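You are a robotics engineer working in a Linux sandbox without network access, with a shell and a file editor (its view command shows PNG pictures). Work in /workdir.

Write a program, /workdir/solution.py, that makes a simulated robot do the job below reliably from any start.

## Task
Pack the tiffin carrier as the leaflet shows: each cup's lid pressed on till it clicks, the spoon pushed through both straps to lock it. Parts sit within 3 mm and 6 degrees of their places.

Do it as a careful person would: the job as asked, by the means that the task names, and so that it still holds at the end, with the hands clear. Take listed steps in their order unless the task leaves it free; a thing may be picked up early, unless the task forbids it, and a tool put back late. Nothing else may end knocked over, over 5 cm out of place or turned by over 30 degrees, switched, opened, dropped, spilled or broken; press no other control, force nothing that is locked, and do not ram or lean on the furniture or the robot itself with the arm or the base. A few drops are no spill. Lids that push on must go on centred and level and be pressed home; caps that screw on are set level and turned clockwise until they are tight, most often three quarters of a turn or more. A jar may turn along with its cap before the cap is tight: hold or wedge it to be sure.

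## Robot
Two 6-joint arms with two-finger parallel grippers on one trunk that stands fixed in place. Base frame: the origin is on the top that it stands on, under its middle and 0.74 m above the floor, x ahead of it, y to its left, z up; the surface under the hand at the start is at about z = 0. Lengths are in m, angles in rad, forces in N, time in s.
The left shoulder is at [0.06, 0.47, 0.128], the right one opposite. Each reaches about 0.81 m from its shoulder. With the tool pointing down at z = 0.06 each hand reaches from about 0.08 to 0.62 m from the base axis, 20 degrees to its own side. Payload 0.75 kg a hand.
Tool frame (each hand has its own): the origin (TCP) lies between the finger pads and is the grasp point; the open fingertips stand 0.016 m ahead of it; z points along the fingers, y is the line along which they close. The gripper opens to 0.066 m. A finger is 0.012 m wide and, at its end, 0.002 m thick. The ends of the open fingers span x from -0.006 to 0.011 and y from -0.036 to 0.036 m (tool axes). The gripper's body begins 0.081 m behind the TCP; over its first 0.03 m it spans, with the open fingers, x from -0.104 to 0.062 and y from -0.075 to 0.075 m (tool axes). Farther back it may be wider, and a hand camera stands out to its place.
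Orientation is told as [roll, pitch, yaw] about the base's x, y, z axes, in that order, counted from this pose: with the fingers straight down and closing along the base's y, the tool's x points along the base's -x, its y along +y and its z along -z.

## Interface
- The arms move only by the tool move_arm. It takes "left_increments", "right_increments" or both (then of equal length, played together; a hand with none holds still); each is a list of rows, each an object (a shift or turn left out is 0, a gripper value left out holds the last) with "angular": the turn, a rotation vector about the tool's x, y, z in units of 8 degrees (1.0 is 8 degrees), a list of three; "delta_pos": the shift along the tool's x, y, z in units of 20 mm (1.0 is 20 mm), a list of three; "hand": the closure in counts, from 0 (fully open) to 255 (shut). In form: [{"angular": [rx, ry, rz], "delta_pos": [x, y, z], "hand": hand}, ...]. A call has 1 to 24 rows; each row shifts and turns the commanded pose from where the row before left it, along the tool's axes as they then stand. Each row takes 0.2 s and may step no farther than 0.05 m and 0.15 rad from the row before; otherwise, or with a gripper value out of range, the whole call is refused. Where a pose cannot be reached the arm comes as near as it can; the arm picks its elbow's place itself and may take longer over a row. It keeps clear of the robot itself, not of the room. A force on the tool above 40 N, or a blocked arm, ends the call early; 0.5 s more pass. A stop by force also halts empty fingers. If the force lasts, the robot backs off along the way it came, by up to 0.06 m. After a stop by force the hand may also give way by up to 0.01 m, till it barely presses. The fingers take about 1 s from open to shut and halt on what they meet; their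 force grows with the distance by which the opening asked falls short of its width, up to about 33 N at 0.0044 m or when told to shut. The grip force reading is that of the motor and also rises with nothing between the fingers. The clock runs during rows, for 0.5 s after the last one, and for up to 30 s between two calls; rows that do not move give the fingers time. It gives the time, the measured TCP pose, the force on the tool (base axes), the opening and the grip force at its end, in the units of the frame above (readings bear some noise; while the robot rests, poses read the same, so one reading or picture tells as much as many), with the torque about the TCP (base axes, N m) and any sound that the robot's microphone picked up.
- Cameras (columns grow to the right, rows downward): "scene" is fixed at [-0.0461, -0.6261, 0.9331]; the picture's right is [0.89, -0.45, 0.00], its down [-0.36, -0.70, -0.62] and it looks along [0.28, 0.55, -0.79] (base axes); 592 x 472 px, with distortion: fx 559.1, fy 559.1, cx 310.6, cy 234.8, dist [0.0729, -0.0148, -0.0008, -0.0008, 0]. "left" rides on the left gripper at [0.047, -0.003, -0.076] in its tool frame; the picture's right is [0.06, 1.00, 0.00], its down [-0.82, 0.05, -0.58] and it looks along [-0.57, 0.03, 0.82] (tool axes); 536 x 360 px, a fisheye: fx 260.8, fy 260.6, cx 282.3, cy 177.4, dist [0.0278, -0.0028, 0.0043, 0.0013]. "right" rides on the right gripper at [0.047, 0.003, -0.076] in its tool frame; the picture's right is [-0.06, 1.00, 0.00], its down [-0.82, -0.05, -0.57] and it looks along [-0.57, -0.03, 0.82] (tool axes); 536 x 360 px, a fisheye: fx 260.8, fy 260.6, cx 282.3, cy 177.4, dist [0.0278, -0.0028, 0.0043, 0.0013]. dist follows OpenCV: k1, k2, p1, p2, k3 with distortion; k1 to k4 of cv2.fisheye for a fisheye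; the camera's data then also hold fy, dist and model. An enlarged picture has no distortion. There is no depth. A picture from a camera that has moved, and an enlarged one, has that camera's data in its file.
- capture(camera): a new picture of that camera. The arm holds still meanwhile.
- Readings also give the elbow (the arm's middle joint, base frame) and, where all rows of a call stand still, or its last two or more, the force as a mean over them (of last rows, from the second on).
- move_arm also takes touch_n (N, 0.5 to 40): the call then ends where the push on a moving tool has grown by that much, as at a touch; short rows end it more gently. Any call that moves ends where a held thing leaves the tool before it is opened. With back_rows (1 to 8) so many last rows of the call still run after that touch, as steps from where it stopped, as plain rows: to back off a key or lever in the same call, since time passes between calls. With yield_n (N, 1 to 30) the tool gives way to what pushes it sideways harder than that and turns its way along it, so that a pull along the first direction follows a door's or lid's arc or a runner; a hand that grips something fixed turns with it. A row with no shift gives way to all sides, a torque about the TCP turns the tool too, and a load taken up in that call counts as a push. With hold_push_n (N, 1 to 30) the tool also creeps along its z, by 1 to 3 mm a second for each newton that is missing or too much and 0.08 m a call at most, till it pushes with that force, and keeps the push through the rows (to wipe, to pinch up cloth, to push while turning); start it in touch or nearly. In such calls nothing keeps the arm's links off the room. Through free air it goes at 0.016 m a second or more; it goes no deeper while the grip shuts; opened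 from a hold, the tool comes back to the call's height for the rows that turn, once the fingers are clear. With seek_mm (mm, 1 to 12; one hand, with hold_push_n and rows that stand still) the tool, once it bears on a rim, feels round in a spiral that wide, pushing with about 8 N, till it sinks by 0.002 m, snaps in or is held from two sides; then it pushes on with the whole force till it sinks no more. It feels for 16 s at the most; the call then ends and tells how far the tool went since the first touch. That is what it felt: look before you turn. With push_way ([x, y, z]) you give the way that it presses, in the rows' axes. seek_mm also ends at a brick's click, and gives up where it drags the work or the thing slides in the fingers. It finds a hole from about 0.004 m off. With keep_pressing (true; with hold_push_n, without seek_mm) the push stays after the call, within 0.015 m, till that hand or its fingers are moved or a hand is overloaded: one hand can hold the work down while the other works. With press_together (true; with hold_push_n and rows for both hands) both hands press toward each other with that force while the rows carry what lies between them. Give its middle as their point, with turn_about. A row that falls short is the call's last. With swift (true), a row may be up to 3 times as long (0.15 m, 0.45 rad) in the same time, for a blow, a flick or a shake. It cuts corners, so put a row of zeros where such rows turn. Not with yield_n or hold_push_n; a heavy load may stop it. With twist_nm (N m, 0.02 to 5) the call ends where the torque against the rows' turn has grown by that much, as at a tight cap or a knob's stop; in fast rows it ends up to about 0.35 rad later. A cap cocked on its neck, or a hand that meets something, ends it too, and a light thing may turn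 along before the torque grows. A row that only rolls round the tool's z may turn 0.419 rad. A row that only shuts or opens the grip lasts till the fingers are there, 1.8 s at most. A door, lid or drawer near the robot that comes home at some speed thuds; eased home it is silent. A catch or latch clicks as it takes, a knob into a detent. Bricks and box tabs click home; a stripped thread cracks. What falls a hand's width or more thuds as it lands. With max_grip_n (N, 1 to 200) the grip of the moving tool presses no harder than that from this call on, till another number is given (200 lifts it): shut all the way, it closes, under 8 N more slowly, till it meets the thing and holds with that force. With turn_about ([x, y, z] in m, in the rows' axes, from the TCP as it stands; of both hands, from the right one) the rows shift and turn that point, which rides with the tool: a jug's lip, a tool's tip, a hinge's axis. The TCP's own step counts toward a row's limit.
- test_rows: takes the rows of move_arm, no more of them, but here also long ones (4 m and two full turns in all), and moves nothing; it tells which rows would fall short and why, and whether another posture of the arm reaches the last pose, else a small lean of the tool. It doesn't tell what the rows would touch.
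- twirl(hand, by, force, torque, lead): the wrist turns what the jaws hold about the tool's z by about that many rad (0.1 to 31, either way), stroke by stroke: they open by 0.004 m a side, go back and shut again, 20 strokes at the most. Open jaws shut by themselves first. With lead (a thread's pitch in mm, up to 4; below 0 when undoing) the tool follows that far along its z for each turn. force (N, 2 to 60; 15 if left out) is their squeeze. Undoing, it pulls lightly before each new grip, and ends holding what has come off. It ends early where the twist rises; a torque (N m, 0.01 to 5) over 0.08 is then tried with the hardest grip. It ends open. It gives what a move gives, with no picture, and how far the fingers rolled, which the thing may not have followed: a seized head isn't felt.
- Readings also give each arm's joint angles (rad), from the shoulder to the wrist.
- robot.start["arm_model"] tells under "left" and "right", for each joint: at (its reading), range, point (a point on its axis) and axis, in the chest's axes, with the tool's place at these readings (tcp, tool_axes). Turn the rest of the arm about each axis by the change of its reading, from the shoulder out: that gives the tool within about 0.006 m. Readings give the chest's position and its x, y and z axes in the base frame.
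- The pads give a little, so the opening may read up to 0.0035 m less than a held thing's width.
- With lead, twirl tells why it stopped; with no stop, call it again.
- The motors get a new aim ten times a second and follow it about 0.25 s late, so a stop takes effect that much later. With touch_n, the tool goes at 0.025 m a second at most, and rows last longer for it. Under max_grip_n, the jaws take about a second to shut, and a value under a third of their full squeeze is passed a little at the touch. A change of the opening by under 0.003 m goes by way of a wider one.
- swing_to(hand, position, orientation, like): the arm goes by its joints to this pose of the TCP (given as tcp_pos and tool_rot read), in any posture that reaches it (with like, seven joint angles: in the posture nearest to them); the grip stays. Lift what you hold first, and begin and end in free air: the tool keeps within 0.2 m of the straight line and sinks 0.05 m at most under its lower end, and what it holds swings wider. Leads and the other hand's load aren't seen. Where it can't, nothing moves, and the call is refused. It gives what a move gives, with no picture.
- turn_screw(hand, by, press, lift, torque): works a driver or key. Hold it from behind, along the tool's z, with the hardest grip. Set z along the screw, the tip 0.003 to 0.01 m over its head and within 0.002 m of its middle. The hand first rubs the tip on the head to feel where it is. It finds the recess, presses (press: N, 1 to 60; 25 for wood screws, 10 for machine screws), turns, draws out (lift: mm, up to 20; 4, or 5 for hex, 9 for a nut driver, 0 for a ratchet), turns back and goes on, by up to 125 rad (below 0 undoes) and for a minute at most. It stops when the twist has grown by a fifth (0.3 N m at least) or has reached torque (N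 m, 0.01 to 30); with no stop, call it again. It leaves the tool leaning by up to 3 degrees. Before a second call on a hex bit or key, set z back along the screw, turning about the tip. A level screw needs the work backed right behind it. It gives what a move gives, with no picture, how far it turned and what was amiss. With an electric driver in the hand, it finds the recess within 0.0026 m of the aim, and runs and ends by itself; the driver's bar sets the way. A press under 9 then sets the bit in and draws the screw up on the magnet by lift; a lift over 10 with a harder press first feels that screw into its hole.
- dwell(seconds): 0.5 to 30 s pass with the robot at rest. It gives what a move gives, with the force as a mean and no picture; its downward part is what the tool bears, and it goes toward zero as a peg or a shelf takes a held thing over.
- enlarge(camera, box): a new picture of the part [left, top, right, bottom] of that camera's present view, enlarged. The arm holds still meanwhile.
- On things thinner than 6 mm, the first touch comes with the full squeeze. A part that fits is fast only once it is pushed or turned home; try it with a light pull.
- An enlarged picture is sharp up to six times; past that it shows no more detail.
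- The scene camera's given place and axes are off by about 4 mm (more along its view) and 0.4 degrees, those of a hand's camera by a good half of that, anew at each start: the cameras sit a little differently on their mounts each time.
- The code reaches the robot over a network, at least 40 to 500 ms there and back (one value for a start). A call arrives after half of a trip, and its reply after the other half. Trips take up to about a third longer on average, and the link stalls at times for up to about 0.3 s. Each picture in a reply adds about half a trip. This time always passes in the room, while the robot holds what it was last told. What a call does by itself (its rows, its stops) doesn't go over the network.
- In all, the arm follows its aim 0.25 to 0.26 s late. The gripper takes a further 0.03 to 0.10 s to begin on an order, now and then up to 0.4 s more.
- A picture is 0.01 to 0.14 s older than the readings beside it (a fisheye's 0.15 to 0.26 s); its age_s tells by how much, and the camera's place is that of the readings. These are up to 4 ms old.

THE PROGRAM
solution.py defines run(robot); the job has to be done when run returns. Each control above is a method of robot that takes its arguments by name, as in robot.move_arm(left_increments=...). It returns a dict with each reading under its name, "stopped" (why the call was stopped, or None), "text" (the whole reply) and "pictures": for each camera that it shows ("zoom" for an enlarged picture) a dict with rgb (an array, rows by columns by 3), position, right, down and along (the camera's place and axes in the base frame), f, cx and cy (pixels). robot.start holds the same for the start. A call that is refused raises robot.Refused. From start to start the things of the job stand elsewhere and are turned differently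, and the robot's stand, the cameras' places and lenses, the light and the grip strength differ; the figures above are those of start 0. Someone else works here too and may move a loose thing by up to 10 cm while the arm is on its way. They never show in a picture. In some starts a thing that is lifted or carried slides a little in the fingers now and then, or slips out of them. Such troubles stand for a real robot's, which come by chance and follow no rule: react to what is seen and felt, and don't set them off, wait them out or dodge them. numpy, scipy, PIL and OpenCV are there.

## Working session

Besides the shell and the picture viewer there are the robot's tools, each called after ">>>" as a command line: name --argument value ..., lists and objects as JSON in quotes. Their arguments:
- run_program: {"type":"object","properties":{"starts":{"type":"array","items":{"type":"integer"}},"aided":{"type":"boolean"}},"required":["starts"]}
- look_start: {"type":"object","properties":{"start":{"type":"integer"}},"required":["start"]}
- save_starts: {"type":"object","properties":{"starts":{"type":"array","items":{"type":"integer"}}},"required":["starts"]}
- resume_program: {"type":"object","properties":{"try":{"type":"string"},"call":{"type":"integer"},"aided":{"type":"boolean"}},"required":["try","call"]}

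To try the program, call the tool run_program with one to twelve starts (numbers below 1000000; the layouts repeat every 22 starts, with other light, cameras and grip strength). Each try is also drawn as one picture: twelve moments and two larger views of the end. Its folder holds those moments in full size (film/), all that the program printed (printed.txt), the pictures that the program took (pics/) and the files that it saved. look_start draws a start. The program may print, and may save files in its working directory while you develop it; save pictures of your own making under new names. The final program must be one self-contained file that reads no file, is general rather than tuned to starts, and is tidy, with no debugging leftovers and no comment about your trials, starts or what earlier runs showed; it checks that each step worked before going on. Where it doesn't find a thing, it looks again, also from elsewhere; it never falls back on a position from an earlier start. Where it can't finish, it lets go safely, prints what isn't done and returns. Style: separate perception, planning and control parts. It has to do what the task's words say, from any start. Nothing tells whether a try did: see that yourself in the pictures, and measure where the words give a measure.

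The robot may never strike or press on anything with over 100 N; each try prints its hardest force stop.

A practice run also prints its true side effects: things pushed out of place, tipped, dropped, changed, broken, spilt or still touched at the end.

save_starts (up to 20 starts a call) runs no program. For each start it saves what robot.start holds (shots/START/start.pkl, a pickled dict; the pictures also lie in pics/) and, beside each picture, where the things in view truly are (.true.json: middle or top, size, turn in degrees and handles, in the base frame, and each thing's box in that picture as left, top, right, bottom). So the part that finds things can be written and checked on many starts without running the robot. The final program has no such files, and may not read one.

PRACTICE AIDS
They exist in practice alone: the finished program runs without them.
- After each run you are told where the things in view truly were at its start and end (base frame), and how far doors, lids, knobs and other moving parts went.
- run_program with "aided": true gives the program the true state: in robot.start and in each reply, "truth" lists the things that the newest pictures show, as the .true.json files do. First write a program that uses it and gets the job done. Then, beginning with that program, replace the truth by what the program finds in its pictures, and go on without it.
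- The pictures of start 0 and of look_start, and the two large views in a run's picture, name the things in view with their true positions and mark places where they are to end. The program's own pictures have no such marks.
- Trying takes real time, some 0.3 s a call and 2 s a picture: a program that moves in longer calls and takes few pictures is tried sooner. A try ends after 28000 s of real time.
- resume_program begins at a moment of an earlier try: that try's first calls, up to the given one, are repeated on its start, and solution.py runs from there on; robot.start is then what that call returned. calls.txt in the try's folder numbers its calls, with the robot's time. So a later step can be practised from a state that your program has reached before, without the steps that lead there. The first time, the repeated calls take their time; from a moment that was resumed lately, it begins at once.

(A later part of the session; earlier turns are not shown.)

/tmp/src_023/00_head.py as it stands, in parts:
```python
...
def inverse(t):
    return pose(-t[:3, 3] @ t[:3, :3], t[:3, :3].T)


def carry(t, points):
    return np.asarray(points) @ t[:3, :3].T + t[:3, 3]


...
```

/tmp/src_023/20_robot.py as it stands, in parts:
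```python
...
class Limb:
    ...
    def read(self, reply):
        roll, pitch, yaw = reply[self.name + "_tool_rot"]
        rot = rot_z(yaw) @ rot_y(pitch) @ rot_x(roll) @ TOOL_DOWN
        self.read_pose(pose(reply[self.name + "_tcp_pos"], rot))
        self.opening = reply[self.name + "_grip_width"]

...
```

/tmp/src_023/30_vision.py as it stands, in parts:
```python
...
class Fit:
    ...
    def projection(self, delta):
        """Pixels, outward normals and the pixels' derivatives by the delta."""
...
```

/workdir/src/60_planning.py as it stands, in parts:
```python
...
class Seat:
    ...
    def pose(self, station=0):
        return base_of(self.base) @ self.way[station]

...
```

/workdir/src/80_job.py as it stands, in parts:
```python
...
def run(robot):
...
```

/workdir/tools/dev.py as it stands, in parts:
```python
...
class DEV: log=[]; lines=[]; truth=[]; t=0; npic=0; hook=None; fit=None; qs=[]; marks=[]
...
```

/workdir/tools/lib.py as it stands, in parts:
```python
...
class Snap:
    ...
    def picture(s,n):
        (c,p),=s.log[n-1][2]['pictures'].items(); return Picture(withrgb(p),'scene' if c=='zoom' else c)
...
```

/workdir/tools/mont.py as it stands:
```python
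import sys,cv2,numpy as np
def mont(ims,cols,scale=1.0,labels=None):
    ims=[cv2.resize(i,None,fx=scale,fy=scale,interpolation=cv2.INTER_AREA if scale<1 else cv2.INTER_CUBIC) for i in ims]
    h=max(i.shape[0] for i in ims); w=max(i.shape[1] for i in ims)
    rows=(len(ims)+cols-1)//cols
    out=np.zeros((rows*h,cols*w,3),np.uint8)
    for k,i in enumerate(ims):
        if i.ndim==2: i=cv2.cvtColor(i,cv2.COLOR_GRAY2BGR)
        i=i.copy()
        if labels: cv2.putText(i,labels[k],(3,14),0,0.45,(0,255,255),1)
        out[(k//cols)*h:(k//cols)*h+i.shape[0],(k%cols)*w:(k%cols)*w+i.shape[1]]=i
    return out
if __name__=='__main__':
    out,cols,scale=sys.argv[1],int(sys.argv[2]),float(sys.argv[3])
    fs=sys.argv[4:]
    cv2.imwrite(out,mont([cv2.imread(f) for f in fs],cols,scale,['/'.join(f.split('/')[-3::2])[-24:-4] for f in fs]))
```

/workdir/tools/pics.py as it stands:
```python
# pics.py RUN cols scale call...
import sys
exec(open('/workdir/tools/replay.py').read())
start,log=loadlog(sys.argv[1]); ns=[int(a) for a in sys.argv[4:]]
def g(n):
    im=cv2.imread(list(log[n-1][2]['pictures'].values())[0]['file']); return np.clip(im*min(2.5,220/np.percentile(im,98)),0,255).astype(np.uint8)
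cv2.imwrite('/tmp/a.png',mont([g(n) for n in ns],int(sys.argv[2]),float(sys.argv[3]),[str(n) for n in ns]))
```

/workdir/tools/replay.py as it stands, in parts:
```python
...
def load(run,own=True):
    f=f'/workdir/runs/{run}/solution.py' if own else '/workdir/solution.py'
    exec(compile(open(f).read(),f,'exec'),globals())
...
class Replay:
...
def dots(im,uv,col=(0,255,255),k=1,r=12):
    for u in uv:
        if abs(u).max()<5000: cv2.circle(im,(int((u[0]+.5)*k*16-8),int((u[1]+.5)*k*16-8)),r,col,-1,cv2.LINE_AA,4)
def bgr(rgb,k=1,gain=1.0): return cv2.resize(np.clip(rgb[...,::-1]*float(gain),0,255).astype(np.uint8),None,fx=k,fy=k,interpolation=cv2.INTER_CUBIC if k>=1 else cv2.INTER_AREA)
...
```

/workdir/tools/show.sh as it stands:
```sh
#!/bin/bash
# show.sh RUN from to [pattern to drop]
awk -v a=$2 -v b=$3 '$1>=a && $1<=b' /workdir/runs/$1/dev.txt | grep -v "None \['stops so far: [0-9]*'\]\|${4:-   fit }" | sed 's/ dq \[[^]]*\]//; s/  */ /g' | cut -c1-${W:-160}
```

```bash
cd /workdir; W=210 tools/show.sh 024_start111 150 200 | head -70; python3 tools/pics.py 024_start111 3 1.0 170 171 175 176 179 180
```

```text
150 242 see pickle cup True n 108 q r92/r93 sur 2 [-0.5 -0.1 -0. ] [-0. -0. 0.1] err [17.1 8.5 -0.1] tilt 0.0/0
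150 242 see pickle cup True n 95 q r96/r95 sur 2 [0.2 0.2 0. ] [ 0. -0. 0.1] err [17.2 8.8 0. ] tilt 0.0/0
151 246 mv r [287 -84 61] miss [-0.7 0.9 -0.3] F [1.4, 1.9, -1.8]
152 246 see pickle cup True n 226 q r89/r90 sur 1 [-0.1 0. -0. ] [ 0. -0. 0.] err [17. 8.5 -0.1] tilt 0.0/0
153 248 mv r [288 -85 37] miss [-0.3 0.2 -0.1] F [2.7, 3.9, 0.2]
154 250 mv r [288 -85 34] miss [-0. -0.1 -0.4] F [-2.3, -2.1, -2.2]
155 252 grip 0.0 -> 52.9 30.2
156 255 mv r [287 -85 112] miss [-0.2 0.2 -1.8] F [4.1, 5.6, 0.0]
157 255 see pickle cup True n 212 q r84/r84 sur 0 [-0. -0.7 -0.5] [ 0.2 -0. 0.1] err [16.3 8.8 -0.3] tilt 0.1/0
158 258 mv r [285 -85 151] miss [-0. 0.1 -1.2] F [1.6, 1.8, -0.6]
160 263 mv r [287 42 279] miss [-0.1 -0.3 -0.1] F [-1.9, -4.8, -5.4]
162 263 see pickle cup True n 212 q r93/r93 sur 0 [ 0. -0.1 0.1] [-0. -0. -0.1] err [12.9 5.4 2.9] tilt 4.9/4
162 263 see frame True n 42 391 q r100/r100/s85/s84 sur 1 1 [-0.1 0.2 -0. ] [-0. 0. 0.] err [15.9 8.3 -0.2] yaw 0.4 tilt 0.1/0
162 263 see empty tier True n 42 152 q r100/r100/s89/s91 sur 1 2 [-0.1 0.2 0. ] [ 0. -0. -0.] err [15.6 8.7 0.4] yaw -0.3 tilt 0.3/0
162 263 AT pickle cup True [-10.2 6.8 180.8] [-1.8 -4.2 0.1] 
163 269 mv r [290 52 170] miss [-0.5 -0.4 0.2] F [0.1, 2.8, 0.1]
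165 269 see pickle cup True n 212 q r88/r88 sur 0 [-0. -0. -0.] [0. 0. 0.1] err [13.5 8.2 1.6] tilt 0.5/1
165 269 see frame True n 266 292 q r72/r82/s82/s81 sur 12 1 [-0.2 -0.1 0. ] [ 0. -0. 0.3] err [15.5 8.3 -0.2] yaw 0.7 tilt 0.1/0
165 269 see empty tier True n 142 q r86/r91 sur 5 [-0.2 -0.1 0.2] [ 0. -0. -0.] err [15.3 8.5 0.6] yaw -0.1 tilt 0.3/0
165 269 AT pickle cup True [ 1. 1. 65.2] [0.2 0.7 0. ] 
166 272 mv r [291 53 141] miss [0.5 0.4 2.1] F [0.6, 0.2, -2.2]
168 272 see pickle cup True n 212 q r88/r89 sur 0 [ 0. 0. -0.] [ 0. -0. 0.2] err [15.5 8.5 0.8] tilt 0.5/0
168 272 see frame True n 366 q r81/r81 sur 1 [0. 0. 0.] [ 0. -0. -0.] err [15.5 8.3 -0.2] yaw 0.7 tilt 0.1/0
168 272 see empty tier True n 221 q r78/r78 sur 1 [0. 0. 0.1] [-0. -0. -0.] err [15.4 8.5 0.6] yaw -0.1 tilt 0.3/0
168 272 AT pickle cup True [ 0.8 0.9 39.1] [-0.1 -0.2 0. ] 
169 276 mv r [294 53 132] miss [ 4.1 1.1 10. ] F [7.2, 13.9, 8.4]
171 276 see pickle cup True n 212 q r90/r89 sur 0 [ 0. -0. 0.] [-0. -0. -0.] err [15.5 8. 1. ] tilt 1.5/1
171 276 see frame True n 381 266 q r75/r85/s84/s84 sur 8 0 [-0.2 -0.2 0. ] [ 0. -0. -0.3] err [15.3 8.1 -0.1] yaw 0.4 tilt 0.1/0
171 276 see empty tier True n 248 q r81/r84 sur 3 [-0.2 -0.2 0.1] [ 0. -0. -0.] err [16.1 8.3 0.7] yaw 0.6 tilt 0.3/0
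171 276 AT pickle cup True [ 2.1 -3.6 30.4] [-0.5 -1.1 0. ] 
172 279 mv r [292 50 137] miss [ 1.8 -1.6 -2.4] F [-4.2, -12.9, -7.5]
174 279 see pickle cup True n 212 q r90/r90 sur 0 [-0. 0. -0.] [0. 0. 0.1] err [15.6 8.9 0.3] tilt 0.2/0
174 279 see frame True n 404 266 q r74/r82/s82/s80 sur 4 0 [-0.2 -0.1 0. ] [ 0. -0. 0.1] err [15. 7.9 -0.1] yaw -0.6 tilt 0.1/0
174 279 see empty tier True n 253 q r79/r80 sur 1 [-0.1 -0.1 0. ] [ 0. -0. -0.] err [15.7 9.1 0.7] yaw -0.3 tilt 0.3/0
174 279 AT pickle cup True [-1.5 -1. 34.8] [0.1 0.4 0. ] 
175 282 mv r [296 52 130] miss [5.9 0.5 7.7] F [7.6, 8.0, 5.0]
177 282 see pickle cup True n 212 q r92/r92 sur 0 [-0. -0. 0.] [-0. -0. -0.1] err [15.7 9.4 0.7] tilt 1.4/1
177 282 see frame True n 375 269 q r82/r87/s82/s82 sur 2 0 [-0.1 -0. 0. ] [ 0. -0. -0.] err [15.8 8.9 -0.1] yaw -0.6 tilt 0.1/0
177 282 see empty tier True n 247 q r80/r86 sur 2 [-0.1 -0.1 0. ] [-0. 0. -0.] err [15.5 9. 0.8] yaw -0.4 tilt 0.3/0
177 282 AT pickle cup True [ 1.5 -5.4 27.9] [-0.7 -0.9 0. ] 
178 286 mv r [291 51 136] miss [ 1.1 -0.7 -3.4] F [9.7, 18.2, 5.1]
180 286 see pickle cup True n 212 q r87/r88 sur 0 [-0. 0. -0.] [0. 0. 0.1] err [15.2 8.7 -0.1] tilt 0.2/0
180 286 see frame True n 394 q r33/r83 sur 36 [-2.3 -0.3 -0. ] [-0. -0. 0.8] err [14.4 8.5 -0.1] yaw -0.8 tilt 0.1/0
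180 286 see empty tier True n 256 q r82/r81 sur 0 [-0. 0. -0.] [-0. 0. -0.] err [15.2 8.7 0.8] yaw -0.6 tilt 0.3/0
180 286 AT pickle cup True [ 0. -2. 33.3] [0.1 0.4 0. ] 
181 288 mv r [289 50 136] miss [ 2. -0.9 -3.3] F [4.6, 8.0, -1.3]
182 290 mv r [288 51 139] miss [ 1.1 -0.2 -0.9] F [1.9, 0.1, -1.3]
183 292 mv r [292 52 132] miss [4.3 1.2 9.2] F [8.7, 12.7, 10.0]
185 292 see pickle cup True n 212 q r87/r88 sur 0 [ 0. -0. 0.] [-0. -0. 0.1] err [15.5 8.9 0.3] tilt 1.5/1
185 292 see frame True n 382 268 q r73/r88/s80/s81 sur 13 2 [-0.6 -0.1 0. ] [ 0. -0. 0.6] err [15.8 8.4 -0.1] yaw -0.2 tilt 0.1/0
185 292 see empty tier True n 249 q r80/r85 sur 3 [-0.2 -0.1 0. ] [-0. -0. -0.] err [16.5 8.5 0.8] yaw -0.0 tilt 0.3/0
185 292 AT pickle cup True [ 2.3 -4.2 29.5] [-0.6 -1. 0. ] 
186 295 mv r [286 51 137] miss [-0.9 0.1 -3.3] F [-2.1, -6.2, -5.7]
188 295 see pickle cup True n 212 q r89/r88 sur 0 [ 0. 0. -0.] [ 0. -0. 0.1] err [16.1 9.2 0.3] tilt 0.2/0
188 295 see frame True n 388 q r30/r82 sur 130 [-3.9 -0. 0. ] [ 0. -0. 2.2] err [14.7 8.3 -0. ] yaw -0.1 tilt 0.1/0
188 295 see empty tier True n 246 q r81/r80 sur 0 [-0. 0. 0.] [-0. 0. -0.] err [15.6 8.5 0.8] yaw 0.1 tilt 0.3/0
188 295 AT pickle cup True [ 1.3 -1.5 33.6] [0.3 0.4 0. ] 
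189 298 mv r [283 49 137] miss [ 0.6 -0.5 -2.9] F [2.5, 4.0, -2.3]
190 300 mv r [286 50 133] miss [3.2 0.3 9.7] F [9.1, 13.7, 9.6]
192 300 see pickle cup True n 212 q r90/r90 sur 0 [ 0. -0. 0.] [-0. -0. 0.1] err [15.5 8.7 0.5] tilt 1.4/1
192 300 see frame True n 390 274 q r56/r83/s77/s82 sur 34 8 [-1.8 -0.2 0. ] [ 0. -0. 1.5] err [14.9 8. -0. ] yaw -0.6 tilt 0.1/0
192 300 see empty tier True n 251 q r83/r83 sur 0 [-0. -0.1 0. ] [-0. 0. 0.] err [15.7 9.2 0.9] yaw -0.3 tilt 0.3/0
192 300 AT pickle cup True [ 2.2 -4. 29.8] [-0.4 -1. 0. ] 
193 303 mv r [280 48 137] miss [-0.3 0.2 -3.2] F [2.2, 2.0, -3.1]
195 303 see pickle cup True n 211 q r86/r86 sur 0 [-0. 0. -0.] [-0. 0. 0.1] err [15.8 8.6 0.8] tilt 0.3/0
195 303 see frame True n 389 273 q r31/r79/s42/s81 sur 84 28 [-3.2 -0.6 0.1] [ 0. -0. 1.4] err [14.6 8.3 0.1] yaw -0.2 tilt 0.2/0
195 303 see empty tier True n 243 q r83/r82 sur 0 [-0.1 -0.1 0. ] [ 0. 0. -0.] err [15.4 8.5 1. ] yaw 0.0 tilt 0.4/0
195 303 AT pickle cup True [ 1.3 -1.4 33.9] [0.1 0.5 0. ] 
196 306 mv r [278 45 137] miss [ 0.8 -1.8 -2.8] F [0.0, -7.2, -3.9]
197 308 mv r [274 49 142] miss [-3. 2.4 1.7] F [4.8, 14.4, 4.6]Traceback (most recent call last):
  File "/workdir/tools/pics.py", line 7, in <module>
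    cv2.imwrite('/tmp/a.png',mont([g(n) for n in ns],int(sys.argv[2]),float(sys.argv[3]),[str(n) for n in ns]))
                                   ~^^^
  File "/workdir/tools/pics.py", line 6, in g
    im=cv2.imread(list(log[n-1][2]['pictures'].values())[0]['file']); return np.clip(im*min(2.5,220/np.percentile(im,98)),0,255).astype(np.uint8)
                  ~~~~~~~~~~~~~~~~~~~~~~~~~~~~~~~~~~~~~~^^^
IndexError: list index out of range
```

```bash
cd /workdir; grep -H '== plan.* w 5[34]' runs/*/dev.txt | cut -c1-170 | head -30; echo; grep -h 'SETBACK' runs/02[1-4]*/dev.txt | sed 's/.*SETBACK//' | cut -c1-60 | sort | uniq -c | sort -rn | head -20; grep -H 'slipped out\|left the tool' runs/*/dev.txt | grep SETBACK | cut -c1-140
```

```text
runs/018_start75/dev.txt:215   340 == plan pickle cup at [594. -73.] by right cost 9.6/2.8 w 54 lean -38 RELAY [140. -40.] cpu 4
runs/022_start11/dev.txt:271   520 == plan pickle cup at [681. -83.] by right cost 5.8/3.6 w 54 lean -50 RELAY [100. -40.] cpu 0
runs/024_start111/dev.txt:140   214 == plan pickle cup at [288. -85.] by right cost 6.0/1.3 w 54 lean -15 cpu 2

     29  it does not go in
     21  it cannot be put there as it sits in the hand
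     16  it has slipped out of the fingers
     13  its lugs are elsewhere than they seemed
      6  the arm stopped: stopped in row 6 (right hand): the arm was
      6  it has turned in the fingers
      6  it did not click
      5  the fingers missed it
      5  the arm stopped: stopped in row 4 (right hand): the force o
      5  it is not where it was
      4  the arm stopped: stopped in row 5 (right hand): the arm was
      3  the frame has been moved
      3  the arm stopped: stopped in row 9 (left hand): the held thi
      3  the arm stopped in row 9 (left hand): the held thing left t
      2  the arm stopped: stopped in row 6 (right hand): the force o
      2  the arm stopped in row 8 (left hand): the held thing left t
      1  the arm stopped: stopped in row 8 (left hand): the held thi
      1  the arm stopped: stopped in row 5 (right hand): the held th
      1  the arm stopped: stopped in row 5 (right hand): the force o
      1  the arm stopped: stopped in row 4 (right hand): the held th
runs/013_start17/dev.txt: 37    71 ** SETBACK the arm stopped: stopped in row 6 (left hand): the held thing left the tool; the commanded pos
runs/013_start17/dev.txt: 38    72 ** SETBACK it has slipped out of the fingers
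runs/013_start3/dev.txt:355   440 ** SETBACK the arm stopped: stopped in row 18 (right hand): the held thing left the tool; the commanded po
runs/013_start3/dev.txt:356   441 ** SETBACK it has slipped out of the fingers
runs/018_start80/dev.txt:888  1118 ** SETBACK it has slipped out of the fingers
runs/021_start73/dev.txt: 36    62 ** SETBACK the arm stopped: stopped in row 8 (left hand): the held thing left the tool; the commanded pos
runs/021_start73/dev.txt: 37    63 ** SETBACK it has slipped out of the fingers
runs/021_start73/dev.txt:519   665 ** SETBACK the arm stopped: stopped in row 9 (left hand): the held thing left the tool; the commanded pos
runs/021_start73/dev.txt:520   666 ** SETBACK it has slipped out of the fingers
runs/023_start94/dev.txt:242   390 ** SETBACK the arm stopped: stopped in row 9 (left hand): the held thing left the tool; the commanded pos
runs/023_start94/dev.txt:243   391 ** SETBACK it has slipped out of the fingers
runs/023_start94/dev.txt:436   696 ** SETBACK it has slipped out of the fingers
runs/023_start94/dev.txt:438   698 ** SETBACK the arm stopped: stopped in row 1 (left hand): the held thing left the tool; the commanded pos
runs/023_start96/dev.txt: 73   112 ** SETBACK the arm stopped: stopped in row 9 (left hand): the held thing left the tool; the commanded pos
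runs/023_start96/dev.txt: 77   119 ** SETBACK it has slipped out of the fingers
runs/023_start99/dev.txt:453   602 ** SETBACK the arm stopped: stopped in row 5 (right hand): the held thing left the tool; the commanded po
runs/023_start99/dev.txt:455   605 ** SETBACK it has slipped out of the fingers
runs/023_start99/dev.txt:488   664 ** SETBACK the arm stopped: stopped in row 4 (right hand): the held thing left the tool; the commanded po
runs/023_start99/dev.txt:490   667 ** SETBACK it has slipped out of the fingers
runs/023_start99/dev.txt:522   733 ** SETBACK it has slipped out of the fingers
runs/023_start99/dev.txt:540   777 ** SETBACK it has slipped out of the fingers
runs/024_start116/dev.txt:296   373 ** SETBACK the arm stopped in row 8 (left hand): the held thing left the tool; the commanded pose is now
runs/024_start116/dev.txt:297   374 ** SETBACK it has slipped out of the fingers
runs/024_start116/dev.txt:311   394 ** SETBACK the arm stopped in row 9 (left hand): the held thing left the tool; the commanded pose is now
runs/024_start116/dev.txt:312   395 ** SETBACK it has slipped out of the fingers
runs/024_start117/dev.txt:565   968 ** SETBACK the arm stopped in row 9 (left hand): the held thing left the tool; the commanded pose is now
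runs/024_start117/dev.txt:566   969 ** SETBACK it has slipped out of the fingers
runs/024_start117/dev.txt:581   994 ** SETBACK the arm stopped in row 9 (left hand): the held thing left the tool; the commanded pose is now
runs/024_start117/dev.txt:582   995 ** SETBACK it has slipped out of the fingers
runs/024_start118/dev.txt:543   737 ** SETBACK the arm stopped in row 4 (left hand): the held thing left the tool; the commanded pose is now
runs/024_start118/dev.txt:545   740 ** SETBACK it has slipped out of the fingers
runs/024_start121/dev.txt:294   474 ** SETBACK the arm stopped in row 13 (left hand): the held thing left the tool; the commanded pose is no
runs/024_start121/dev.txt:294   474 ** SETBACK it has slipped out of the fingers
runs/024_start127/dev.txt:773  1191 ** SETBACK the arm stopped in row 8 (left hand): the held thing left the tool; the commanded pose is now
runs/024_start127/dev.txt:774  1192 ** SETBACK it has slipped out of the fingers
```

```bash
cd /workdir; cat src/20*.py | sed -n 1,200p
```

```text
# ======================================================================================
# Models: the robot
#
# Joint vectors hold waist, shoulder, elbow, forearm roll, wrist pitch and wrist roll,
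# with the right arm's signs for both arms.
# ======================================================================================

UPPER_ARM, UPPER_ARM_BEND, FOREARM, HAND_LENGTH = 0.3059, 0.1961, 0.3, 0.1998
JOINT_LOW = np.array([-3.05, -1.81, 0.035, -3.05, -1.83, -3.05])
JOINT_HIGH = np.array([3.05, 1.22, 3.10, 3.05, 2.19, 3.05])
TOOL_DOWN = np.diag([-1.0, 1.0, -1.0])
PAD, PAD_RADIUS = np.array([3.1, 0, 11]) * MM, 5 * MM
FULL_OPENING, FULL_SQUEEZE = 66 * MM, 200


def finger(side):
    """A finger, in tool axes but with y counted from its pad."""
    def slab(*sections, drawn):
        return Hull([(x, side * y, z) for z, xs, ys in sections for x in xs for y in ys], drawn)
    return Shape(slab((16, (-1.9, 8.1), (0, 1.7)), (-34, (-17.8, 18.8), (4, 21.1)), drawn=True),
                 slab((-31, (-20, 19), (4, 23)), (-47, (-25, 30), (5, 26)),
                      (-62, (-28, 30), (6, 26)), (-77, (-20, 22), (6, 26)), drawn=False))


FINGERS = {side: finger(side) for side in (-1, 1)}
PALM = Shape(box((-24, 27), (-76, 76), (-110, -76)), box((20, 62), (-13, 13), (-97, -71)),
             box((-116, -30), (-26, 26), (-142, -94)), box((-42, 30), (-32, 32), (-225, -85)))
UPPER_ARM_SHAPE = Shape(box((-23, 23), (-23, 23), (100, 320)), box((-22, 85), (-45, 45), (265, 330)))
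FOREARM_SHAPE = Shape(box((-28, 28), (-40, 40), (-25, 325)))
ARM_BASE = Shape(Tube(0, 48, 0, 150), Tube(0, 70, 0, 80), Tube(0, 108, 0, 14),
                 box((-200, 0), (-50, 50), (0, 50)))
HEAD_POLE = Shape(Tube(0, 52, 0, 45), Tube(0, 42, 0, 90), box((-180, -140), (-20, 20), (560, 715)),
                  Hull([(x + u, v, z) for u, v in ring(20) for x, z in ((5, 90), (-158, 565))]),
                  Hull([(x, y, z) for x, z in ((-155, 680), (-130, 708), (-92, 676), (-116, 648))
                        for y in (-38, 86)]))


def fingers_at(tool, opening):
    return [(shape, tool @ pose([0, side * opening / 2, 0])) for side, shape in FINGERS.items()]


def link_poses(joints):
    """Upper arm, forearm and tool, seen from the shoulder."""
    upper = rot_z(joints[0]) @ rot_y(joints[1])
    fore = upper @ rot_y(joints[2])
    tool = fore @ rot_z(joints[3]) @ rot_y(joints[4]) @ rot_z(joints[5])
    elbow = upper @ rot_y(UPPER_ARM_BEND)[:, 2] * UPPER_ARM
    tcp = elbow + fore[:, 2] * FOREARM + tool[:, 2] * HAND_LENGTH
    return pose(rot=upper), pose(elbow, fore), pose(tcp, tool)


def joints_for(tool):
    """The elbow-up joints for a tool pose seen from the shoulder; stretched if too far."""
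    wrist = tool[:3, 3] - tool[:3, 2] * HAND_LENGTH
    waist = np.arctan2(wrist[1], wrist[0])
    cosine = (wrist @ wrist - UPPER_ARM ** 2 - FOREARM ** 2) / (2 * UPPER_ARM * FOREARM)
    bend = np.arccos(np.clip(cosine, -1, 1))
    lean = (np.arctan2(norm(wrist[:2]), wrist[2])
            - np.arctan2(FOREARM * np.sin(bend), UPPER_ARM + FOREARM * np.cos(bend)))
    m = (rot_z(waist) @ rot_y(lean + bend)).T @ tool[:3, :3]
    return np.array([waist, lean - UPPER_ARM_BEND, bend + UPPER_ARM_BEND,
                     np.arctan2(m[1, 2], m[0, 2]), np.arccos(np.clip(m[2, 2], -1, 1)),
                     np.arctan2(m[2, 1], -m[2, 0])])


def joint_torques(joints, forces):
    """The torques from forces that act on the given links (0 to 2) at the given points."""
    upper, fore, tool = link_poses(joints)
    wrist = carry(fore, UP * FOREARM)
    axes = np.array([UP, upper[:3, 1], upper[:3, 1], fore[:3, 2],
                     fore[:3, :3] @ rot_z(joints[3])[:, 1], tool[:3, 2]])
    origins = np.array([0 * UP, 0 * UP, fore[:3, 3], wrist, wrist, wrist])
    torques = np.zeros(6)
    for link, point, force in forces:
        count = (2, 3, 6)[link]
        arms = carry((upper, fore, tool)[link], point) - origins
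        torques[:count] += (np.cross(arms, force) * axes).sum(axis=1)[:count]
    return torques


def gravity_torques(joints):
    return joint_torques(joints, [(0, [0.03, 0, 0.15], -7.8 * UP), (1, [0, 0, 0.15], -7.4 * UP),
                                  (2, [0, 0, -0.12], -7.4 * UP)])


class Limb:
    """An arm as the program knows it: its readings and the errors found in them.

    The errors are joint offsets, the joints' sag under gravity and the shoulder's delta.
    """

    DOUBT = np.diag(np.square([0.03] * 6 + [1e-6, 0.002, 0.003, 0.015, 0.015, 1e-6]
                              + [0.005] * 3 + [0.01] * 3))

    def __init__(self, name, start):
        self.name = name
        self.shoulder = pose(np.add(start["chest position"], start["arm_model"][name]["point"][1]))
        self.errors = np.zeros(len(self.DOUBT))
        self.read(start)

    def read(self, reply):
        roll, pitch, yaw = reply[self.name + "_tool_rot"]
        rot = rot_z(yaw) @ rot_y(pitch) @ rot_x(roll) @ TOOL_DOWN
        self.read_pose(pose(reply[self.name + "_tcp_pos"], rot))
        self.opening = reply[self.name + "_grip_width"]

    def read_pose(self, tool):
        self.joints = joints_for(inverse(self.shoulder) @ tool)

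    def reckoned(self, joints):
        """The tool pose that the robot itself reckons from these readings."""
        return self.shoulder @ link_poses(joints)[2]

    def slack(self, joints):
        return self.errors[:6] + self.errors[6:12] * cached_gravity(tuple(joints.round(2)))

    def links(self, joints=None):
        joints = self.joints if joints is None else joints
        shoulder = nudged(self.shoulder, self.errors[12:])
        return [shoulder @ link for link in link_poses(joints + self.slack(joints))]

    def pose(self, joints=None):
        """Where the tool truly is at these readings."""
        return self.links(joints)[2]

    def true_joints(self, tool):
        return joints_for(inverse(nudged(self.shoulder, self.errors[12:])) @ tool)

    def solve(self, tool):
        """The readings at which the tool truly has this pose, if it is within reach."""
        true = self.true_joints(tool)
        return true - self.slack(true - self.slack(true))

    def shapes(self, joints=None, opening=None):
        """Upper arm, forearm, palm and the two fingers, with their poses."""
        upper, fore, tool = self.links(joints)
        return [(UPPER_ARM_SHAPE, upper), (FOREARM_SHAPE, fore), (PALM, tool),
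                *fingers_at(tool, self.opening if opening is None else opening)]

    def base(self):
        return ARM_BASE, levelled(self.shoulder, 0)

    def correct(self, change):
        self.errors = self.errors + change

    def sensitivity(self):
        """How the delta of the tool's pose depends on the errors."""
        errors, reference, columns = self.errors, self.pose(), []
        for change in np.eye(len(errors)) * 1e-5:
            self.errors = errors + change
            columns.append(difference(self.pose(), reference) / 1e-5)
        self.errors = errors
        return np.array(columns).T


@lru_cache(maxsize=4096)
def cached_gravity(joints):
    return gravity_torques(np.array(joints))
```

```bash
cd /workdir; for f in runs/02[1-4]*/dev.txt; do if grep -q 'does not go in' $f; then echo $f; grep 'SETBACK\|== plan' $f | grep -B1 -A1 'does not go in' | cut -c1-110 | head -14; fi; done
```

```text
runs/021_start73/dev.txt
1048  1365 == plan spoon at [220.  -3.] by left cost 1.2/0.0 w 13 lean 1 cpu 0
1141  1470 ** SETBACK it does not go in
runs/022_start11/dev.txt
148   280 == plan spoon at [143. -38.] by right cost 5.1/3.0 w 13 lean -44 RELAY [ 638. -162.] cpu 0
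223   434 ** SETBACK it does not go in
271   520 == plan pickle cup at [681. -83.] by right cost 5.8/3.6 w 54 lean -50 RELAY [100. -40.] cpu 0
runs/022_start8/dev.txt
266   468 == plan lid at [140.  -2.] by left cost 1.7/0.0 w 12 lean -0 RELAY [140.  -0.] cpu 1
321   530 ** SETBACK it does not go in
349   569 == plan lid at [140.  -2.] by left cost 1.7/0.0 w 12 lean -0 RELAY [140.  -0.] cpu 1
runs/023_start107/dev.txt
417   683 ** SETBACK it did not click
475   764 ** SETBACK it does not go in
531   838 ** SETBACK it does not go in
587   909 ** SETBACK it does not go in
643   980 ** SETBACK it does not go in
699  1052 ** SETBACK it does not go in
755  1125 ** SETBACK it does not go in
811  1196 ** SETBACK it does not go in
862  1258 ** SETBACK it has turned in the fingers
runs/023_start93/dev.txt
383   567 ** SETBACK it did not click
433   616 ** SETBACK it does not go in
449   636 ** SETBACK it has turned in the fingers
507   708 ** SETBACK it does not go in
564   776 ** SETBACK it does not go in
621   840 ** SETBACK it does not go in
676   901 ** SETBACK it does not go in
679   909 ** SETBACK it cannot be put there as it sits in the hand
runs/023_start99/dev.txt
175   214 == plan empty tier at [423. 523.] by left cost 0.4/0.0 w 3 lean -0 cpu 0
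255   299 ** SETBACK it does not go in
304   352 == plan pickle cup at [257. 316.] by left cost 3.6/0.8 w 3 lean -12 cpu 1
runs/024_start111/dev.txt
140   214 == plan pickle cup at [288. -85.] by right cost 6.0/1.3 w 54 lean -15 cpu 2
226   341 ** SETBACK it does not go in
297   422 ** SETBACK it does not go in
367   502 ** SETBACK it does not go in
398   542 == plan pickle cup at [178. -81.] by left cost 3.5/0.8 w 3 lean -12 cpu 1
runs/024_start121/dev.txt
829  1291 == plan spoon at [184. 164.] by left cost 1.1/0.0 w 13 lean 0 cpu 0
906  1385 ** SETBACK it does not go in
963  1447 ** SETBACK the frame has been moved
1034  1527 ** SETBACK it does not go in
1058  1560 == plan spoon at [141.   2.] by left cost 1.1/0.0 w 13 lean 1 cpu 0
1140  1664 ** SETBACK it does not go in
1216  1754 ** SETBACK it does not go in
1289  1837 ** SETBACK it does not go in
1313  1869 == plan spoon at [142.  -0.] by left cost 2.7/0.0 w 13 lean 0 cpu 0
1392  1971 ** SETBACK it does not go in
1460  2046 ** SETBACK it does not go in
1536  2131 ** SETBACK it does not go in
1561  2165 == plan spoon at [142.   2.] by left cost 1.2/0.0 w 13 lean 1 cpu 0
1642  2266 ** SETBACK it does not go in
runs/024_start128/dev.txt
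840  1111 == plan lid at [182.  42.] by left cost 0.8/0.0 w 12 lean -0 cpu 0
911  1194 ** SETBACK it does not go in
945  1221 == plan lid at [ 413. -308.] by right cost 3.7/0.0 w 12 lean -0 RELAY [180.  -0.] cpu 1
```

```bash
cd /workdir; cat tools/dev.py exp/full.py; cat tools/replay.py | head -60
```

```text
# ---------------- development wrapper (never part of the final file) ----------------
import pickle, time, traceback
np.set_printoptions(precision=1, suppress=True, linewidth=200)
KIND={'tiffin frame':'frame','tiffin cover':'cover','locking spoon':'spoon','cup lid':'lid'}
class DEV: log=[]; lines=[]; truth=[]; t=0; npic=0; hook=None; fit=None; qs=[]; marks=[]
def say(*a):
    DEV.lines.append('%3d %5.0f '%(len(DEV.log),DEV.t)+' '.join(str(x) for x in a))
class Rec:
    def __init__(s,r):
        s.r=r; s.start=r.start; s.Refused=r.Refused; DEV.truth=r.start.get('truth',[])
    def __getattr__(s,name):
        def f(**kw):
            r=getattr(s.r,name)(**kw)
            d={k:v for k,v in r.items() if k!='pictures'}
            d['pictures']={c:{k:v for k,v in p.items() if k!='rgb'} for c,p in r.get('pictures',{}).items()}
            DEV.log.append((name,kw,d)); DEV.t=r.get('time',DEV.t); DEV.truth=r.get('truth') or DEV.truth
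            extra=[l for l in r['text'].split('\n') if not l.startswith(('time','left_','right_','chest','left joints','right joints','taken','stops so far'))]
            extra=[e for e in extra if not e.startswith(('hardest press','stops so far'))]
            if (extra and name!='enlarge') or r['stopped']: say('  !!',name,r['stopped'],extra)
            return r
        return f
MID={'frame':101.7,'rice tier':31,'empty tier':31,'pickle cup':16,'chutney cup':16,'lid':10,'cover':25,'spoon':-2.6}
def terr(thing):
    if thing.kind not in MID or not DEV.truth: return ''
    T=thing.pose(); c=carry(T,UP*MID[thing.kind]*MM)
    ts=[t for t in DEV.truth if KIND.get(t['name'],t['name'])==thing.kind]
    if not ts: return ''
    t=min(ts,key=lambda t:norm(t['centre']-c))
    e=(c-t['centre'])*1e3
    if norm(e)>60: return 'err far'
    y='' if thing.kind in ROUND else ' yaw %.1f'%((yaw_of(T)/DEG-t['yaw']+90)%180-90)
    return 'err %s%s tilt %.1f/%s'%(e,y,tilt_of(T)/DEG,t['tilt'])
def wrap(cls,name,after=None,before=None):
    f=getattr(cls,name)
    def g(s,*a,**k):
        b=before(s,*a,**k) if before else None
        r=f(s,*a,**k)
        if after: after(s,r,b,*a,**k)
        return r
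    setattr(cls,name,g)
def _match(s,r,b,picture,anchor,samples,*a):
    DEV.qs.append(picture.camera[0]+str(round(r.quality*100)))
    if not isinstance(anchor,Thing):
        say('   fit',picture.camera,'mount' if anchor else 'align','n',len(samples),'q %.2f'%r.quality,'sur %.0f'%s.world.surprise(*s.reading(r,anchor)),r.delta*1e3)
        if DEV.hook: DEV.hook(picture,anchor,r)
wrap(Eyes,'match',_match)
def _bf(s,r,b,picture,thing,slacks):
    if r:
        DEV.fits.append((r.fit,s.world.surprise(*s.reading(r.fit,thing)) if slacks else 0))
        if DEV.hook: DEV.hook(picture,thing,r.fit)
wrap(Eyes,'best_fit',_bf)
def _m0(s,pictures,thing,*a): DEV.fits=[]; DEV.qs=[]; return thing.pose()
def _m1(s,r,b,pictures,thing,*slacks):
    d=difference(thing.pose(),b)
    if DEV.fits and slacks: say('   see',thing.kind,r,'n',*[len(f.samples) for f,_ in DEV.fits],'q','/'.join(DEV.qs),'sur',*[round(x) for _,x in DEV.fits],d[:3]*1e3,d[3:]/DEG,terr(thing))
wrap(Eyes,'measure',_m1,_m0)
wrap(Arm,'follow',lambda s,r,b,legs,*a,**k: say('  mv',s.limb.name[0],(s.limb.pose()[:3,3]*1e3).round().astype(int),'miss',difference(s.limb.pose(),s.limb.pose(legs[-1][-1]))[:3]*1e3,'dq',(s.limb.joints-legs[-1][-1])*1e3,'F',s.reply[s.limb.name+'_force']))
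wrap(Arm,'press',lambda s,r,b,goal,push,*a,**k: say('  press',push,'off',difference(s.limb.pose(),goal)*1e3,'F',s.reply[s.limb.name+'_force']))
wrap(Arm,'grip',lambda s,r,b,o,*a,**k: say('  grip %.1f -> %.1f'%(o*1e3,s.limb.opening*1e3),s.reply[s.limb.name+'_grasp_force']))
wrap(Planner,'stroke',lambda s,r,b,*a: say('== stroke',r.track[0][:2,3]*1e3,r.track[-1][:2,3]*1e3,'yaw %.0f'%(yaw_of(r.pose())/DEG),'cpu %.0f'%(time.process_time()-b)),lambda *a: time.process_time())
def desc(thing,tr):
    if not tr.limb: return thing.kind+' NONE'
    T=thing.pose()@tr.turn@tr.grasp.tool
    return '%s at %s by %s cost %.1f/%.1f w %.0f lean %.0f%s'%(thing.kind,(thing.pose()[:2,3]*1e3).round(),tr.limb.name,tr.cost,tr.grasp.cost,tr.grasp.width*1e3,np.arcsin(T[2,0])/DEG,'' if tr.seat.base else ' RELAY %s'%(tr.seat.pose()[:2,3]*1e3).round())
wrap(Planner,'transfer',lambda s,r,b,thing,seat,g: say('== plan',desc(thing,r),'cpu %.0f'%(time.process_time()-b)),lambda *a: time.process_time())
def _w(s,r,b,limb,thing,seat):
    d=difference(inverse(seat.pose())@thing.pose()@seat.nearest_turn(thing),pose())
    tip=' tip %s'%(carry(inverse(s.frame.pose())@thing.pose(),[-.119,0,0])*1e3) if thing.kind=='spoon' else ''
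    say('  AT',thing.kind,r,d[:3]*1e3,d[3:]/DEG,tip)
wrap(Tracker,'watch',_w)
_init=Setback.__init__
def _sb(s,*a): _init(s,*a); say('** SETBACK',*a)
Setback.__init__=_sb
def truth_things(w):
    for t in DEV.truth:
        k=KIND.get(t['name'],t['name'])
        thing=next((m for m in w.missing if m.kind==k),None)
        if thing: w.find(thing,pose(t['centre'][:2]+[0.0162 if k=='spoon' else 0],rot_z(t['yaw']*DEG)),spread(1,0.1,0.05,1))
def dev_run(robot,body):
    t0=time.process_time(); R=Rec(robot)
    try: body(R)
    except Exception: say(traceback.format_exc()); print(traceback.format_exc()[-200:])
    say('cpu %.0f'%(time.process_time()-t0))
    if type(robot).__name__ not in ('Fake','Replay'):
        pickle.dump((robot.start,DEV.log),open('log.pkl','wb')); open('dev.txt','w').write('\n'.join(DEV.lines)+'\n')
body=run
def run(robot): dev_run(robot,body)
# replays a try's replies through its own program (or the present one); use: exec(open(..).read()) then play(run, ...)
import sys,pickle,json,glob,numpy as np,cv2
sys.path.insert(0,'/workdir/tools')
from mont import mont
class Halt(BaseException): pass
def load(run,own=True):
    f=f'/workdir/runs/{run}/solution.py' if own else '/workdir/solution.py'
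    exec(compile(open(f).read(),f,'exec'),globals())
def loadlog(run):
    start,log=pickle.load(open(f'/workdir/runs/{run}/log.pkl','rb'))
    files=sorted((f for f in glob.glob(f'/workdir/runs/{run}/pics/*.png') if '/000_' not in f),key=lambda f:int(f.split('/')[-1].split('_')[0])); k=0
    for name,kw,d in log:
        for c,p in d['pictures'].items(): p['file']=files[k] if k<len(files) else None; k+=1
    return start,log
def withrgb(p):
    im=cv2.imdecode(p['png'],1) if 'png' in p else cv2.imread(p['file'])
    return dict(p,rgb=im[...,::-1].copy())
class Replay:
    class Refused(Exception): pass
    def __init__(s,run,stop=None):
        s.start,s.log=loadlog(run); s.i=0; s.stop=stop or len(s.log)
    def __getattr__(s,name):
        def f(**kw):
            if s.i>=s.stop: raise Halt()
            n,k,d=s.log[s.i]
            if n!=name: print('DIVERGED at',s.i,n,name); raise Halt()
            s.i+=1
            return dict(d,pictures={c:withrgb(p) for c,p in d['pictures'].items()})
        return f
def dots(im,uv,col=(0,255,255),k=1,r=12):
    for u in uv:
        if abs(u).max()<5000: cv2.circle(im,(int((u[0]+.5)*k*16-8),int((u[1]+.5)*k*16-8)),r,col,-1,cv2.LINE_AA,4)
def bgr(rgb,k=1,gain=1.0): return cv2.resize(np.clip(rgb[...,::-1]*float(gain),0,255).astype(np.uint8),None,fx=k,fy=k,interpolation=cv2.INTER_CUBIC if k>=1 else cv2.INTER_AREA)
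def play(name,stop=None,show=(),k=1.4,cols=2):
    ims={}; keep={}
    def hook(picture,anchor,fit):
        n=len(DEV.log); keep['picture']=picture
        if n in show:
            if n not in ims: ims[n]=bgr(picture.rgb,k,min(2.5,200/np.percentile(picture.rgb,97)))
            px=fit.projection(fit.delta)[0]
            dots(ims[n],px[fit.hits>0],(0,255,255),k); dots(ims[n],px[fit.hits==0],(255,0,255),k)
    DEV.hook=hook; DEV.log=[]; DEV.lines=[]
    init=Handler.__init__
    def g(s,*a): init(s,*a); keep['P']=s
    Handler.__init__=g
    try: run(Replay(name,stop or (max(show) if show else None)))
    except Halt: pass
    Handler.__init__=init
    if ims: cv2.imwrite('/workdir/v/a.png',mont(list(ims.values()),min(cols,len(ims)),1,[str(n) for n in ims]))
    return keep
def crops(name,wanted,size=420,cols=4,stop=None):
    """wanted: {call: kind}; draws each fit enlarged"""
    ims=[];labels=[]
    def hook(picture,anchor,fit):
        n=len(DEV.log)
        if getattr(anchor,'kind','-')==wanted.get(n):
            px=fit.projection(fit.delta)[0]; c=(px.min(0)+px.max(0))/2; h=np.ptp(px,axis=0).max()*.58; k=size/2/h
            im=cv2.warpAffine(picture.rgb,np.c_[np.eye(2)*k,size/2-c*k],(size,size),flags=cv2.INTER_CUBIC); im=bgr(im,1,min(3,220/np.percentile(im,99)))
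            q=(px-c)*k+size/2; dots(im,q[fit.hits>0],(0,255,255),1,16); dots(im,q[fit.hits==0],(255,0,255),1,16); ims.append(im); labels.append('%d q%.2f'%(n,fit.quality))
    DEV.hook=hook; DEV.log=[]; DEV.lines=[]
```

```bash
cd /workdir; for f in runs/01[6-9]*/dev.txt runs/02[0-4]*/dev.txt; do n=$(grep -n '== plan spoon' $f | grep -v RELAY | head -1 | cut -d: -f1); [ -n "$n" ] && echo -n "$(basename $(dirname $f) | sed 's/_start/:/')=$(tail -n +$n $f | grep -c 'AT spoon') "; done; echo; cat exp/r13.py; W=170 tools/show.sh 024_start121 829 880 'see frame\|see cover\|see empty\|see lid\|see chutney\|fit ' | head -50
```

```text
017:56=12 017:66=0 018:70=12 018:75=12 018:79=14 018:83=12 018:85=23 021:67=12 021:68=13 021:71=16 021:73=36 021:80=12 021:82=12 021:84=14 023:102=19 023:94=12 023:96=12 024:110=12 024:111=14 024:115=33 024:117=12 024:121=209 024:124=17 024:126=13 024:127=12 024:128=12 024:129=14 
import pickle,sys,re,numpy as np
for run in sys.argv[1:]:
    start,log=pickle.load(open(f'/workdir/runs/{run}/log.pkl','rb')); print(run); k=0
    for l in open(f'/workdir/runs/{run}/dev.txt'):
        m=re.search(r'^ *(\d+).*AT spoon True \[ *(1[56]\d).*tip \[(.*)\]',l)
        if m and k<26:
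            n=int(m[1]); T={t['name']:t for t in log[n-1][2]['truth']}; k+=1
            if 'locking spoon' not in T: continue
            s,f=T['locking spoon'],T['tiffin frame']
            a=np.radians(s['yaw']); tip=np.array(s['centre'][:2])-.1195*np.array([np.cos(a),np.sin(a)])-f['centre'][:2]
            b=np.radians(f['yaw']); loc=np.array([[np.cos(b),np.sin(b)],[-np.sin(b),np.cos(b)]])@tip*1e3
            print(' ',n,'est',' '.join(m[3].split()),'true',loc.round(1),'z',s['centre'][2],s['foot_top_z'],'tilt',s['tilt'],'cover',T['tiffin cover']['foot_top_z'])
829 1291 == plan spoon at [184. 164.] by left cost 1.1/0.0 w 13 lean 0 cpu 0
831 1298 mv l [125 164 151] miss [ 0.1 -0.1 0.5] F [1.7, 0.4, -2.3]
833 1301 mv l [125 165 91] miss [-0. 0.2 1.1] F [-0.9, 6.8, -4.0]
834 1303 grip 66.0 -> 66.0 0.1
835 1303 see spoon True n 161 q l86/l89 sur 6 [-6.5 -2.1 -6.6] [-0. 0.7 -0.4] err [-6.8 -0. 0.8] yaw -0.4 tilt 0.8/1
836 1306 mv l [118 163 44] miss [-0.7 -0.4 0.6] F [-0.7, -1.5, -1.7]
837 1306 see spoon True n 227 q l89/l94 sur 3 [0.5 0.2 0.5] [ 0.2 0.5 -0.1] err [-6.4 0.2 1.3] yaw -0.5 tilt 1.3/1
838 1309 mv l [118 164 19] miss [-0.6 0.9 -0.1] F [-1.4, 4.6, -3.5]
839 1310 mv l [119 163 18] miss [-0.1 -0.3 1.6] F [-0.8, 2.1, 1.5]
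840 1312 mv l [119 163 17] miss [ 0.2 -0.8 1.4] F [-2.5, 4.5, -2.8]
841 1313 press [-0. -0. -2.] off [ 0.5 -1.7 1.4 -8.8 -0.8 -1.1] F [0.4, -3.5, 13.9]
842 1314 grip 0.0 -> 12.6 27.1
843 1317 mv l [120 161 58] miss [ 0.3 -0.8 0.4] F [0.4, 1.8, -1.9]
844 1317 see spoon True n 240 q l86/l93 sur 3 [ 0.3 -1.7 -0.3] [-0.1 0.4 0.7] err [-6. 0.7 1.5] yaw 0.1 tilt 1.6/1
846 1322 mv l [167 186 251] miss [ 0.8 -0.9 1.4] F [3.4, -8.0, 5.6]
848 1322 see spoon True n 209 220 q l85/l83/s92/s87 sur 1 4 [ 0.2 -0.6 -1.5] [1.9 0.5 0.1] err [-5.1 0.5 -0.7] yaw -0.2 tilt 1.6/0
848 1322 AT spoon True [185.5 1.5 52.6] [-1.5 0.2 -0.3] tip [-94.2 -2.2 238.1]
849 1327 mv l [166 187 199] miss [ 0.5 -0.7 1.1] F [2.2, -3.6, 2.9]
851 1327 see spoon True n 213 168 q l82/l84/s83/s85 sur 0 1 [ 0.1 -0.2 -0.1] [0.4 0.2 0.1] err [-5.6 0.5 -1.2] yaw 0.1 tilt 0.5/2
851 1327 AT spoon True [185. 0.4 1.1] [-0.1 0.2 0.1] tip [-94.3 -0.2 186.4]
852 1330 mv l [187 194 197] miss [ 1. -1.5 -0.8] F [1.3, -6.9, 0.1]
854 1330 see spoon True n 214 147 q l82/l87/s86/s85 sur 25 1 [ 0. 0.3 -1.1] [-0.5 0.7 0.2] err [-5.9 0.9 -2.3] yaw 0.4 tilt 1.4/2
854 1330 AT spoon True [163.1 0.6 -1.7] [ 0.1 -0.7 0.4] tip [-72.4 0.3 181.5]
855 1333 mv l [186 195 200] miss [0.2 0.4 1.4] F [-0.1, -1.5, 1.2]
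856 1334 mv l [186 195 199] miss [ 0.4 -0. 0.9] F [-1.3, -2.9, 0.9]
857 1336 mv l [190 196 198] miss [-4.9 -2.1 -0.3] F [-3.2, -1.8, -0.1]
859 1336 see spoon True n 210 212 q l82/l85/s75/s83 sur 1 12 [-0.1 0.2 1.2] [ 0.4 -0.9 0.2] err [-5.1 0.9 -1.7] yaw -0.2 tilt 0.6/2
859 1336 AT spoon True [158.9 -0. -0.1] [-0.1 0.1 -0.1] tip [-68.2 -0.3 184.8]
860 1339 mv l [187 196 200] miss [0.6 0.3 0.3] F [2.1, -1.9, -0.7]
862 1339 see spoon True n 214 198 q l79/l81/s81/s82 sur 0 1 [-0. -0. 0.1] [ 0.2 -0.1 -0. ] err [-5.5 0.9 -1.7] yaw -0.1 tilt 0.4/2
862 1339 AT spoon True [162.5 -0.3 1.9] [-0. 0.3 -0.1] tip [-71.8 0.1 187.2]
863 1342 mv l [187 196 199] miss [ 1.1 0.5 -0. ] F [2.6, -1.9, -0.4]
864 1343 mv l [191 196 199] miss [-4.6 -2.8 -0.1] F [-2.8, -2.3, -0.7]
866 1343 see spoon True n 214 215 q l82/l82/s74/s82 sur 1 24 [-0.6 0.4 0.7] [2.1 0. 0.6] err [-6.2 0.7 -1.8] yaw 0.4 tilt 2.1/2
866 1343 AT spoon True [159.2 0.2 0.9] [-1.9 -0.2 0.4] tip [-68.5 0.7 185.1]
867 1346 mv l [187 195 196] miss [ 0.2 -0.4 -0.5] F [2.3, -7.7, 4.0]
869 1346 see spoon True n 288 221 q l85/l85/s86/s91 sur 1 4 [-0.1 0. 0.3] [-0.2 -0.3 0.1] err [-6. 0.5 -1.9] yaw 0.0 tilt 0.3/4
869 1346 AT spoon True [163.3 -0. -1.3] [ 0.1 0.3 -0. ] tip [-72.6 0. 184.1]
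870 1350 mv l [192 198 196] miss [-4.8 -1.1 -0.9] F [-5.0, 1.3, -4.8]
872 1350 see spoon True n 285 218 q l83/l78/s76/s85 sur 1 16 [-0.4 0.1 1.3] [-0.3 -1.1 0.3] err [-6.7 0.7 -1.3] yaw 0.9 tilt 0.7/4
872 1350 AT spoon True [159. -1.3 -1.6] [ 0.4 0.1 -0.3] tip [-68.3 0.7 183.3]
873 1352 mv l [189 196 197] miss [ 1. 1. -0.2] F [0.4, -2.5, 0.9]
875 1352 see spoon True n 293 213 q l74/l77/s82/s82 sur 3 1 [ 0.3 -0.1 0.1] [ 0.1 -0.2 -0.2] err [-6.2 0.6 -1.3] yaw 0.8 tilt 0.3/3
875 1352 AT spoon True [162. -1. 0.3] [-0.2 0.4 -0.3] tip [-71.3 0.3 185.8]
876 1355 mv l [189 196 198] miss [ 1.1 0.9 -0.2] F [-2.9, 2.3, -2.5]
877 1356 mv l [194 198 198] miss [-3.7 -0.9 -0.1] F [-7.3, 2.4, -5.6]
879 1356 see spoon True n 290 210 q l82/l81/s81/s90 sur 1 13 [-0.1 0.3 0.9] [ 0.4 -0.8 0.3] err [-6.5 1. -1.5] yaw 0.1 tilt 0.4/4
879 1356 AT spoon True [159.5 -2.1 0.3] [-0.1 0.2 -0.3] tip [-68.8 1.5 185.5]
880 1359 mv l [193 195 200] miss [ 1.6 0.6 -0.3] F [0.4, -1.4, -1.8]
```

```bash
cd /workdir; export OMP_NUM_THREADS=1 OPENBLAS_NUM_THREADS=1; cat > exp/r14.py <<'E'
exec(open('/workdir/tools/replay.py').read())
import io,contextlib
name=sys.argv[1]; calls=[int(a) for a in sys.argv[2:]]
load(name); ims=[];labels=[]
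def hook(picture,anchor,fit):
    n=len(DEV.log)
    if n in calls and getattr(anchor,'kind','-')=='spoon':
        px=fit.projection(fit.delta)[0]; x=carry(inverse(anchor.pose()),fit.samples[:,0])[:,0]
        sel=x<-0.03; c=(px[sel].min(0)+px[sel].max(0))/2; h=max(40,np.ptp(px[sel],axis=0).max()*.8); size=480; k=size/2/h
        im=cv2.warpAffine(picture.rgb,np.c_[np.eye(2)*k,size/2-c*k],(size,size),flags=cv2.INTER_CUBIC); im=bgr(im,1,min(3,220/np.percentile(im,99)))
        ims.append(im.copy()); labels.append('')
        q=(px-c)*k+size/2; dots(im,q[fit.hits>0],(0,255,255),1,16); dots(im,q[fit.hits==0],(255,0,255),1,16); ims.append(im); labels.append('%d q%.2f'%(n,fit.quality))
DEV.hook=hook
with contextlib.redirect_stdout(io.StringIO()):
    try: run(Replay(name,max(calls)))
    except Halt: pass
cv2.imwrite('/tmp/a.png',mont(ims,4,1,labels))
E
time python3 exp/r14.py 024_start121 854 869; python3 exp/r13.py 024_start121 | head -12
```

```text
024_start121
  270 est 209.6 -288.3 289. true [ 209.8 -290.4] z 0.289 [0.283, 0.294] tilt 8 cover [0.0, 0.05]
  854 est -72.4 0.3 181.5 true [-72.6  -1.4] z 0.184 [0.18, 0.188] tilt 2 cover [0.173, 0.223]
  859 est -68.2 -0.3 184.8 true [-70.   -0.2] z 0.185 [0.18, 0.19] tilt 2 cover [0.173, 0.223]
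  862 est -71.8 0.1 187.2 true [-73.2  -0.1] z 0.187 [0.182, 0.191] tilt 2 cover [0.173, 0.223]
  866 est -68.5 0.7 185.1 true [-69.1  -0.5] z 0.186 [0.182, 0.19] tilt 2 cover [0.173, 0.223]
  869 est -72.6 0. 184.1 true [-73.2  -0.1] z 0.184 [0.178, 0.19] tilt 4 cover [0.173, 0.223]
  872 est -68.3 0.7 183.3 true [-68.7  -1.7] z 0.183 [0.177, 0.189] tilt 4 cover [0.173, 0.223]
  875 est -71.3 0.3 185.8 true [-71.9  -1.6] z 0.185 [0.179, 0.19] tilt 3 cover [0.173, 0.223]
  879 est -68.8 1.5 185.5 true [-68.7   0.4] z 0.185 [0.179, 0.19] tilt 4 cover [0.173, 0.223]
  882 est -70.8 0.3 187.9 true [-71.3  -0.8] z 0.187 [0.182, 0.192] tilt 3 cover [0.173, 0.223]
  885 est -68.9 0.9 186.4 true [-68.5  -0.6] z 0.187 [0.182, 0.192] tilt 3 cover [0.173, 0.223]
real	2m0.204s
user	1m59.525s
sys	0m0.338s
```

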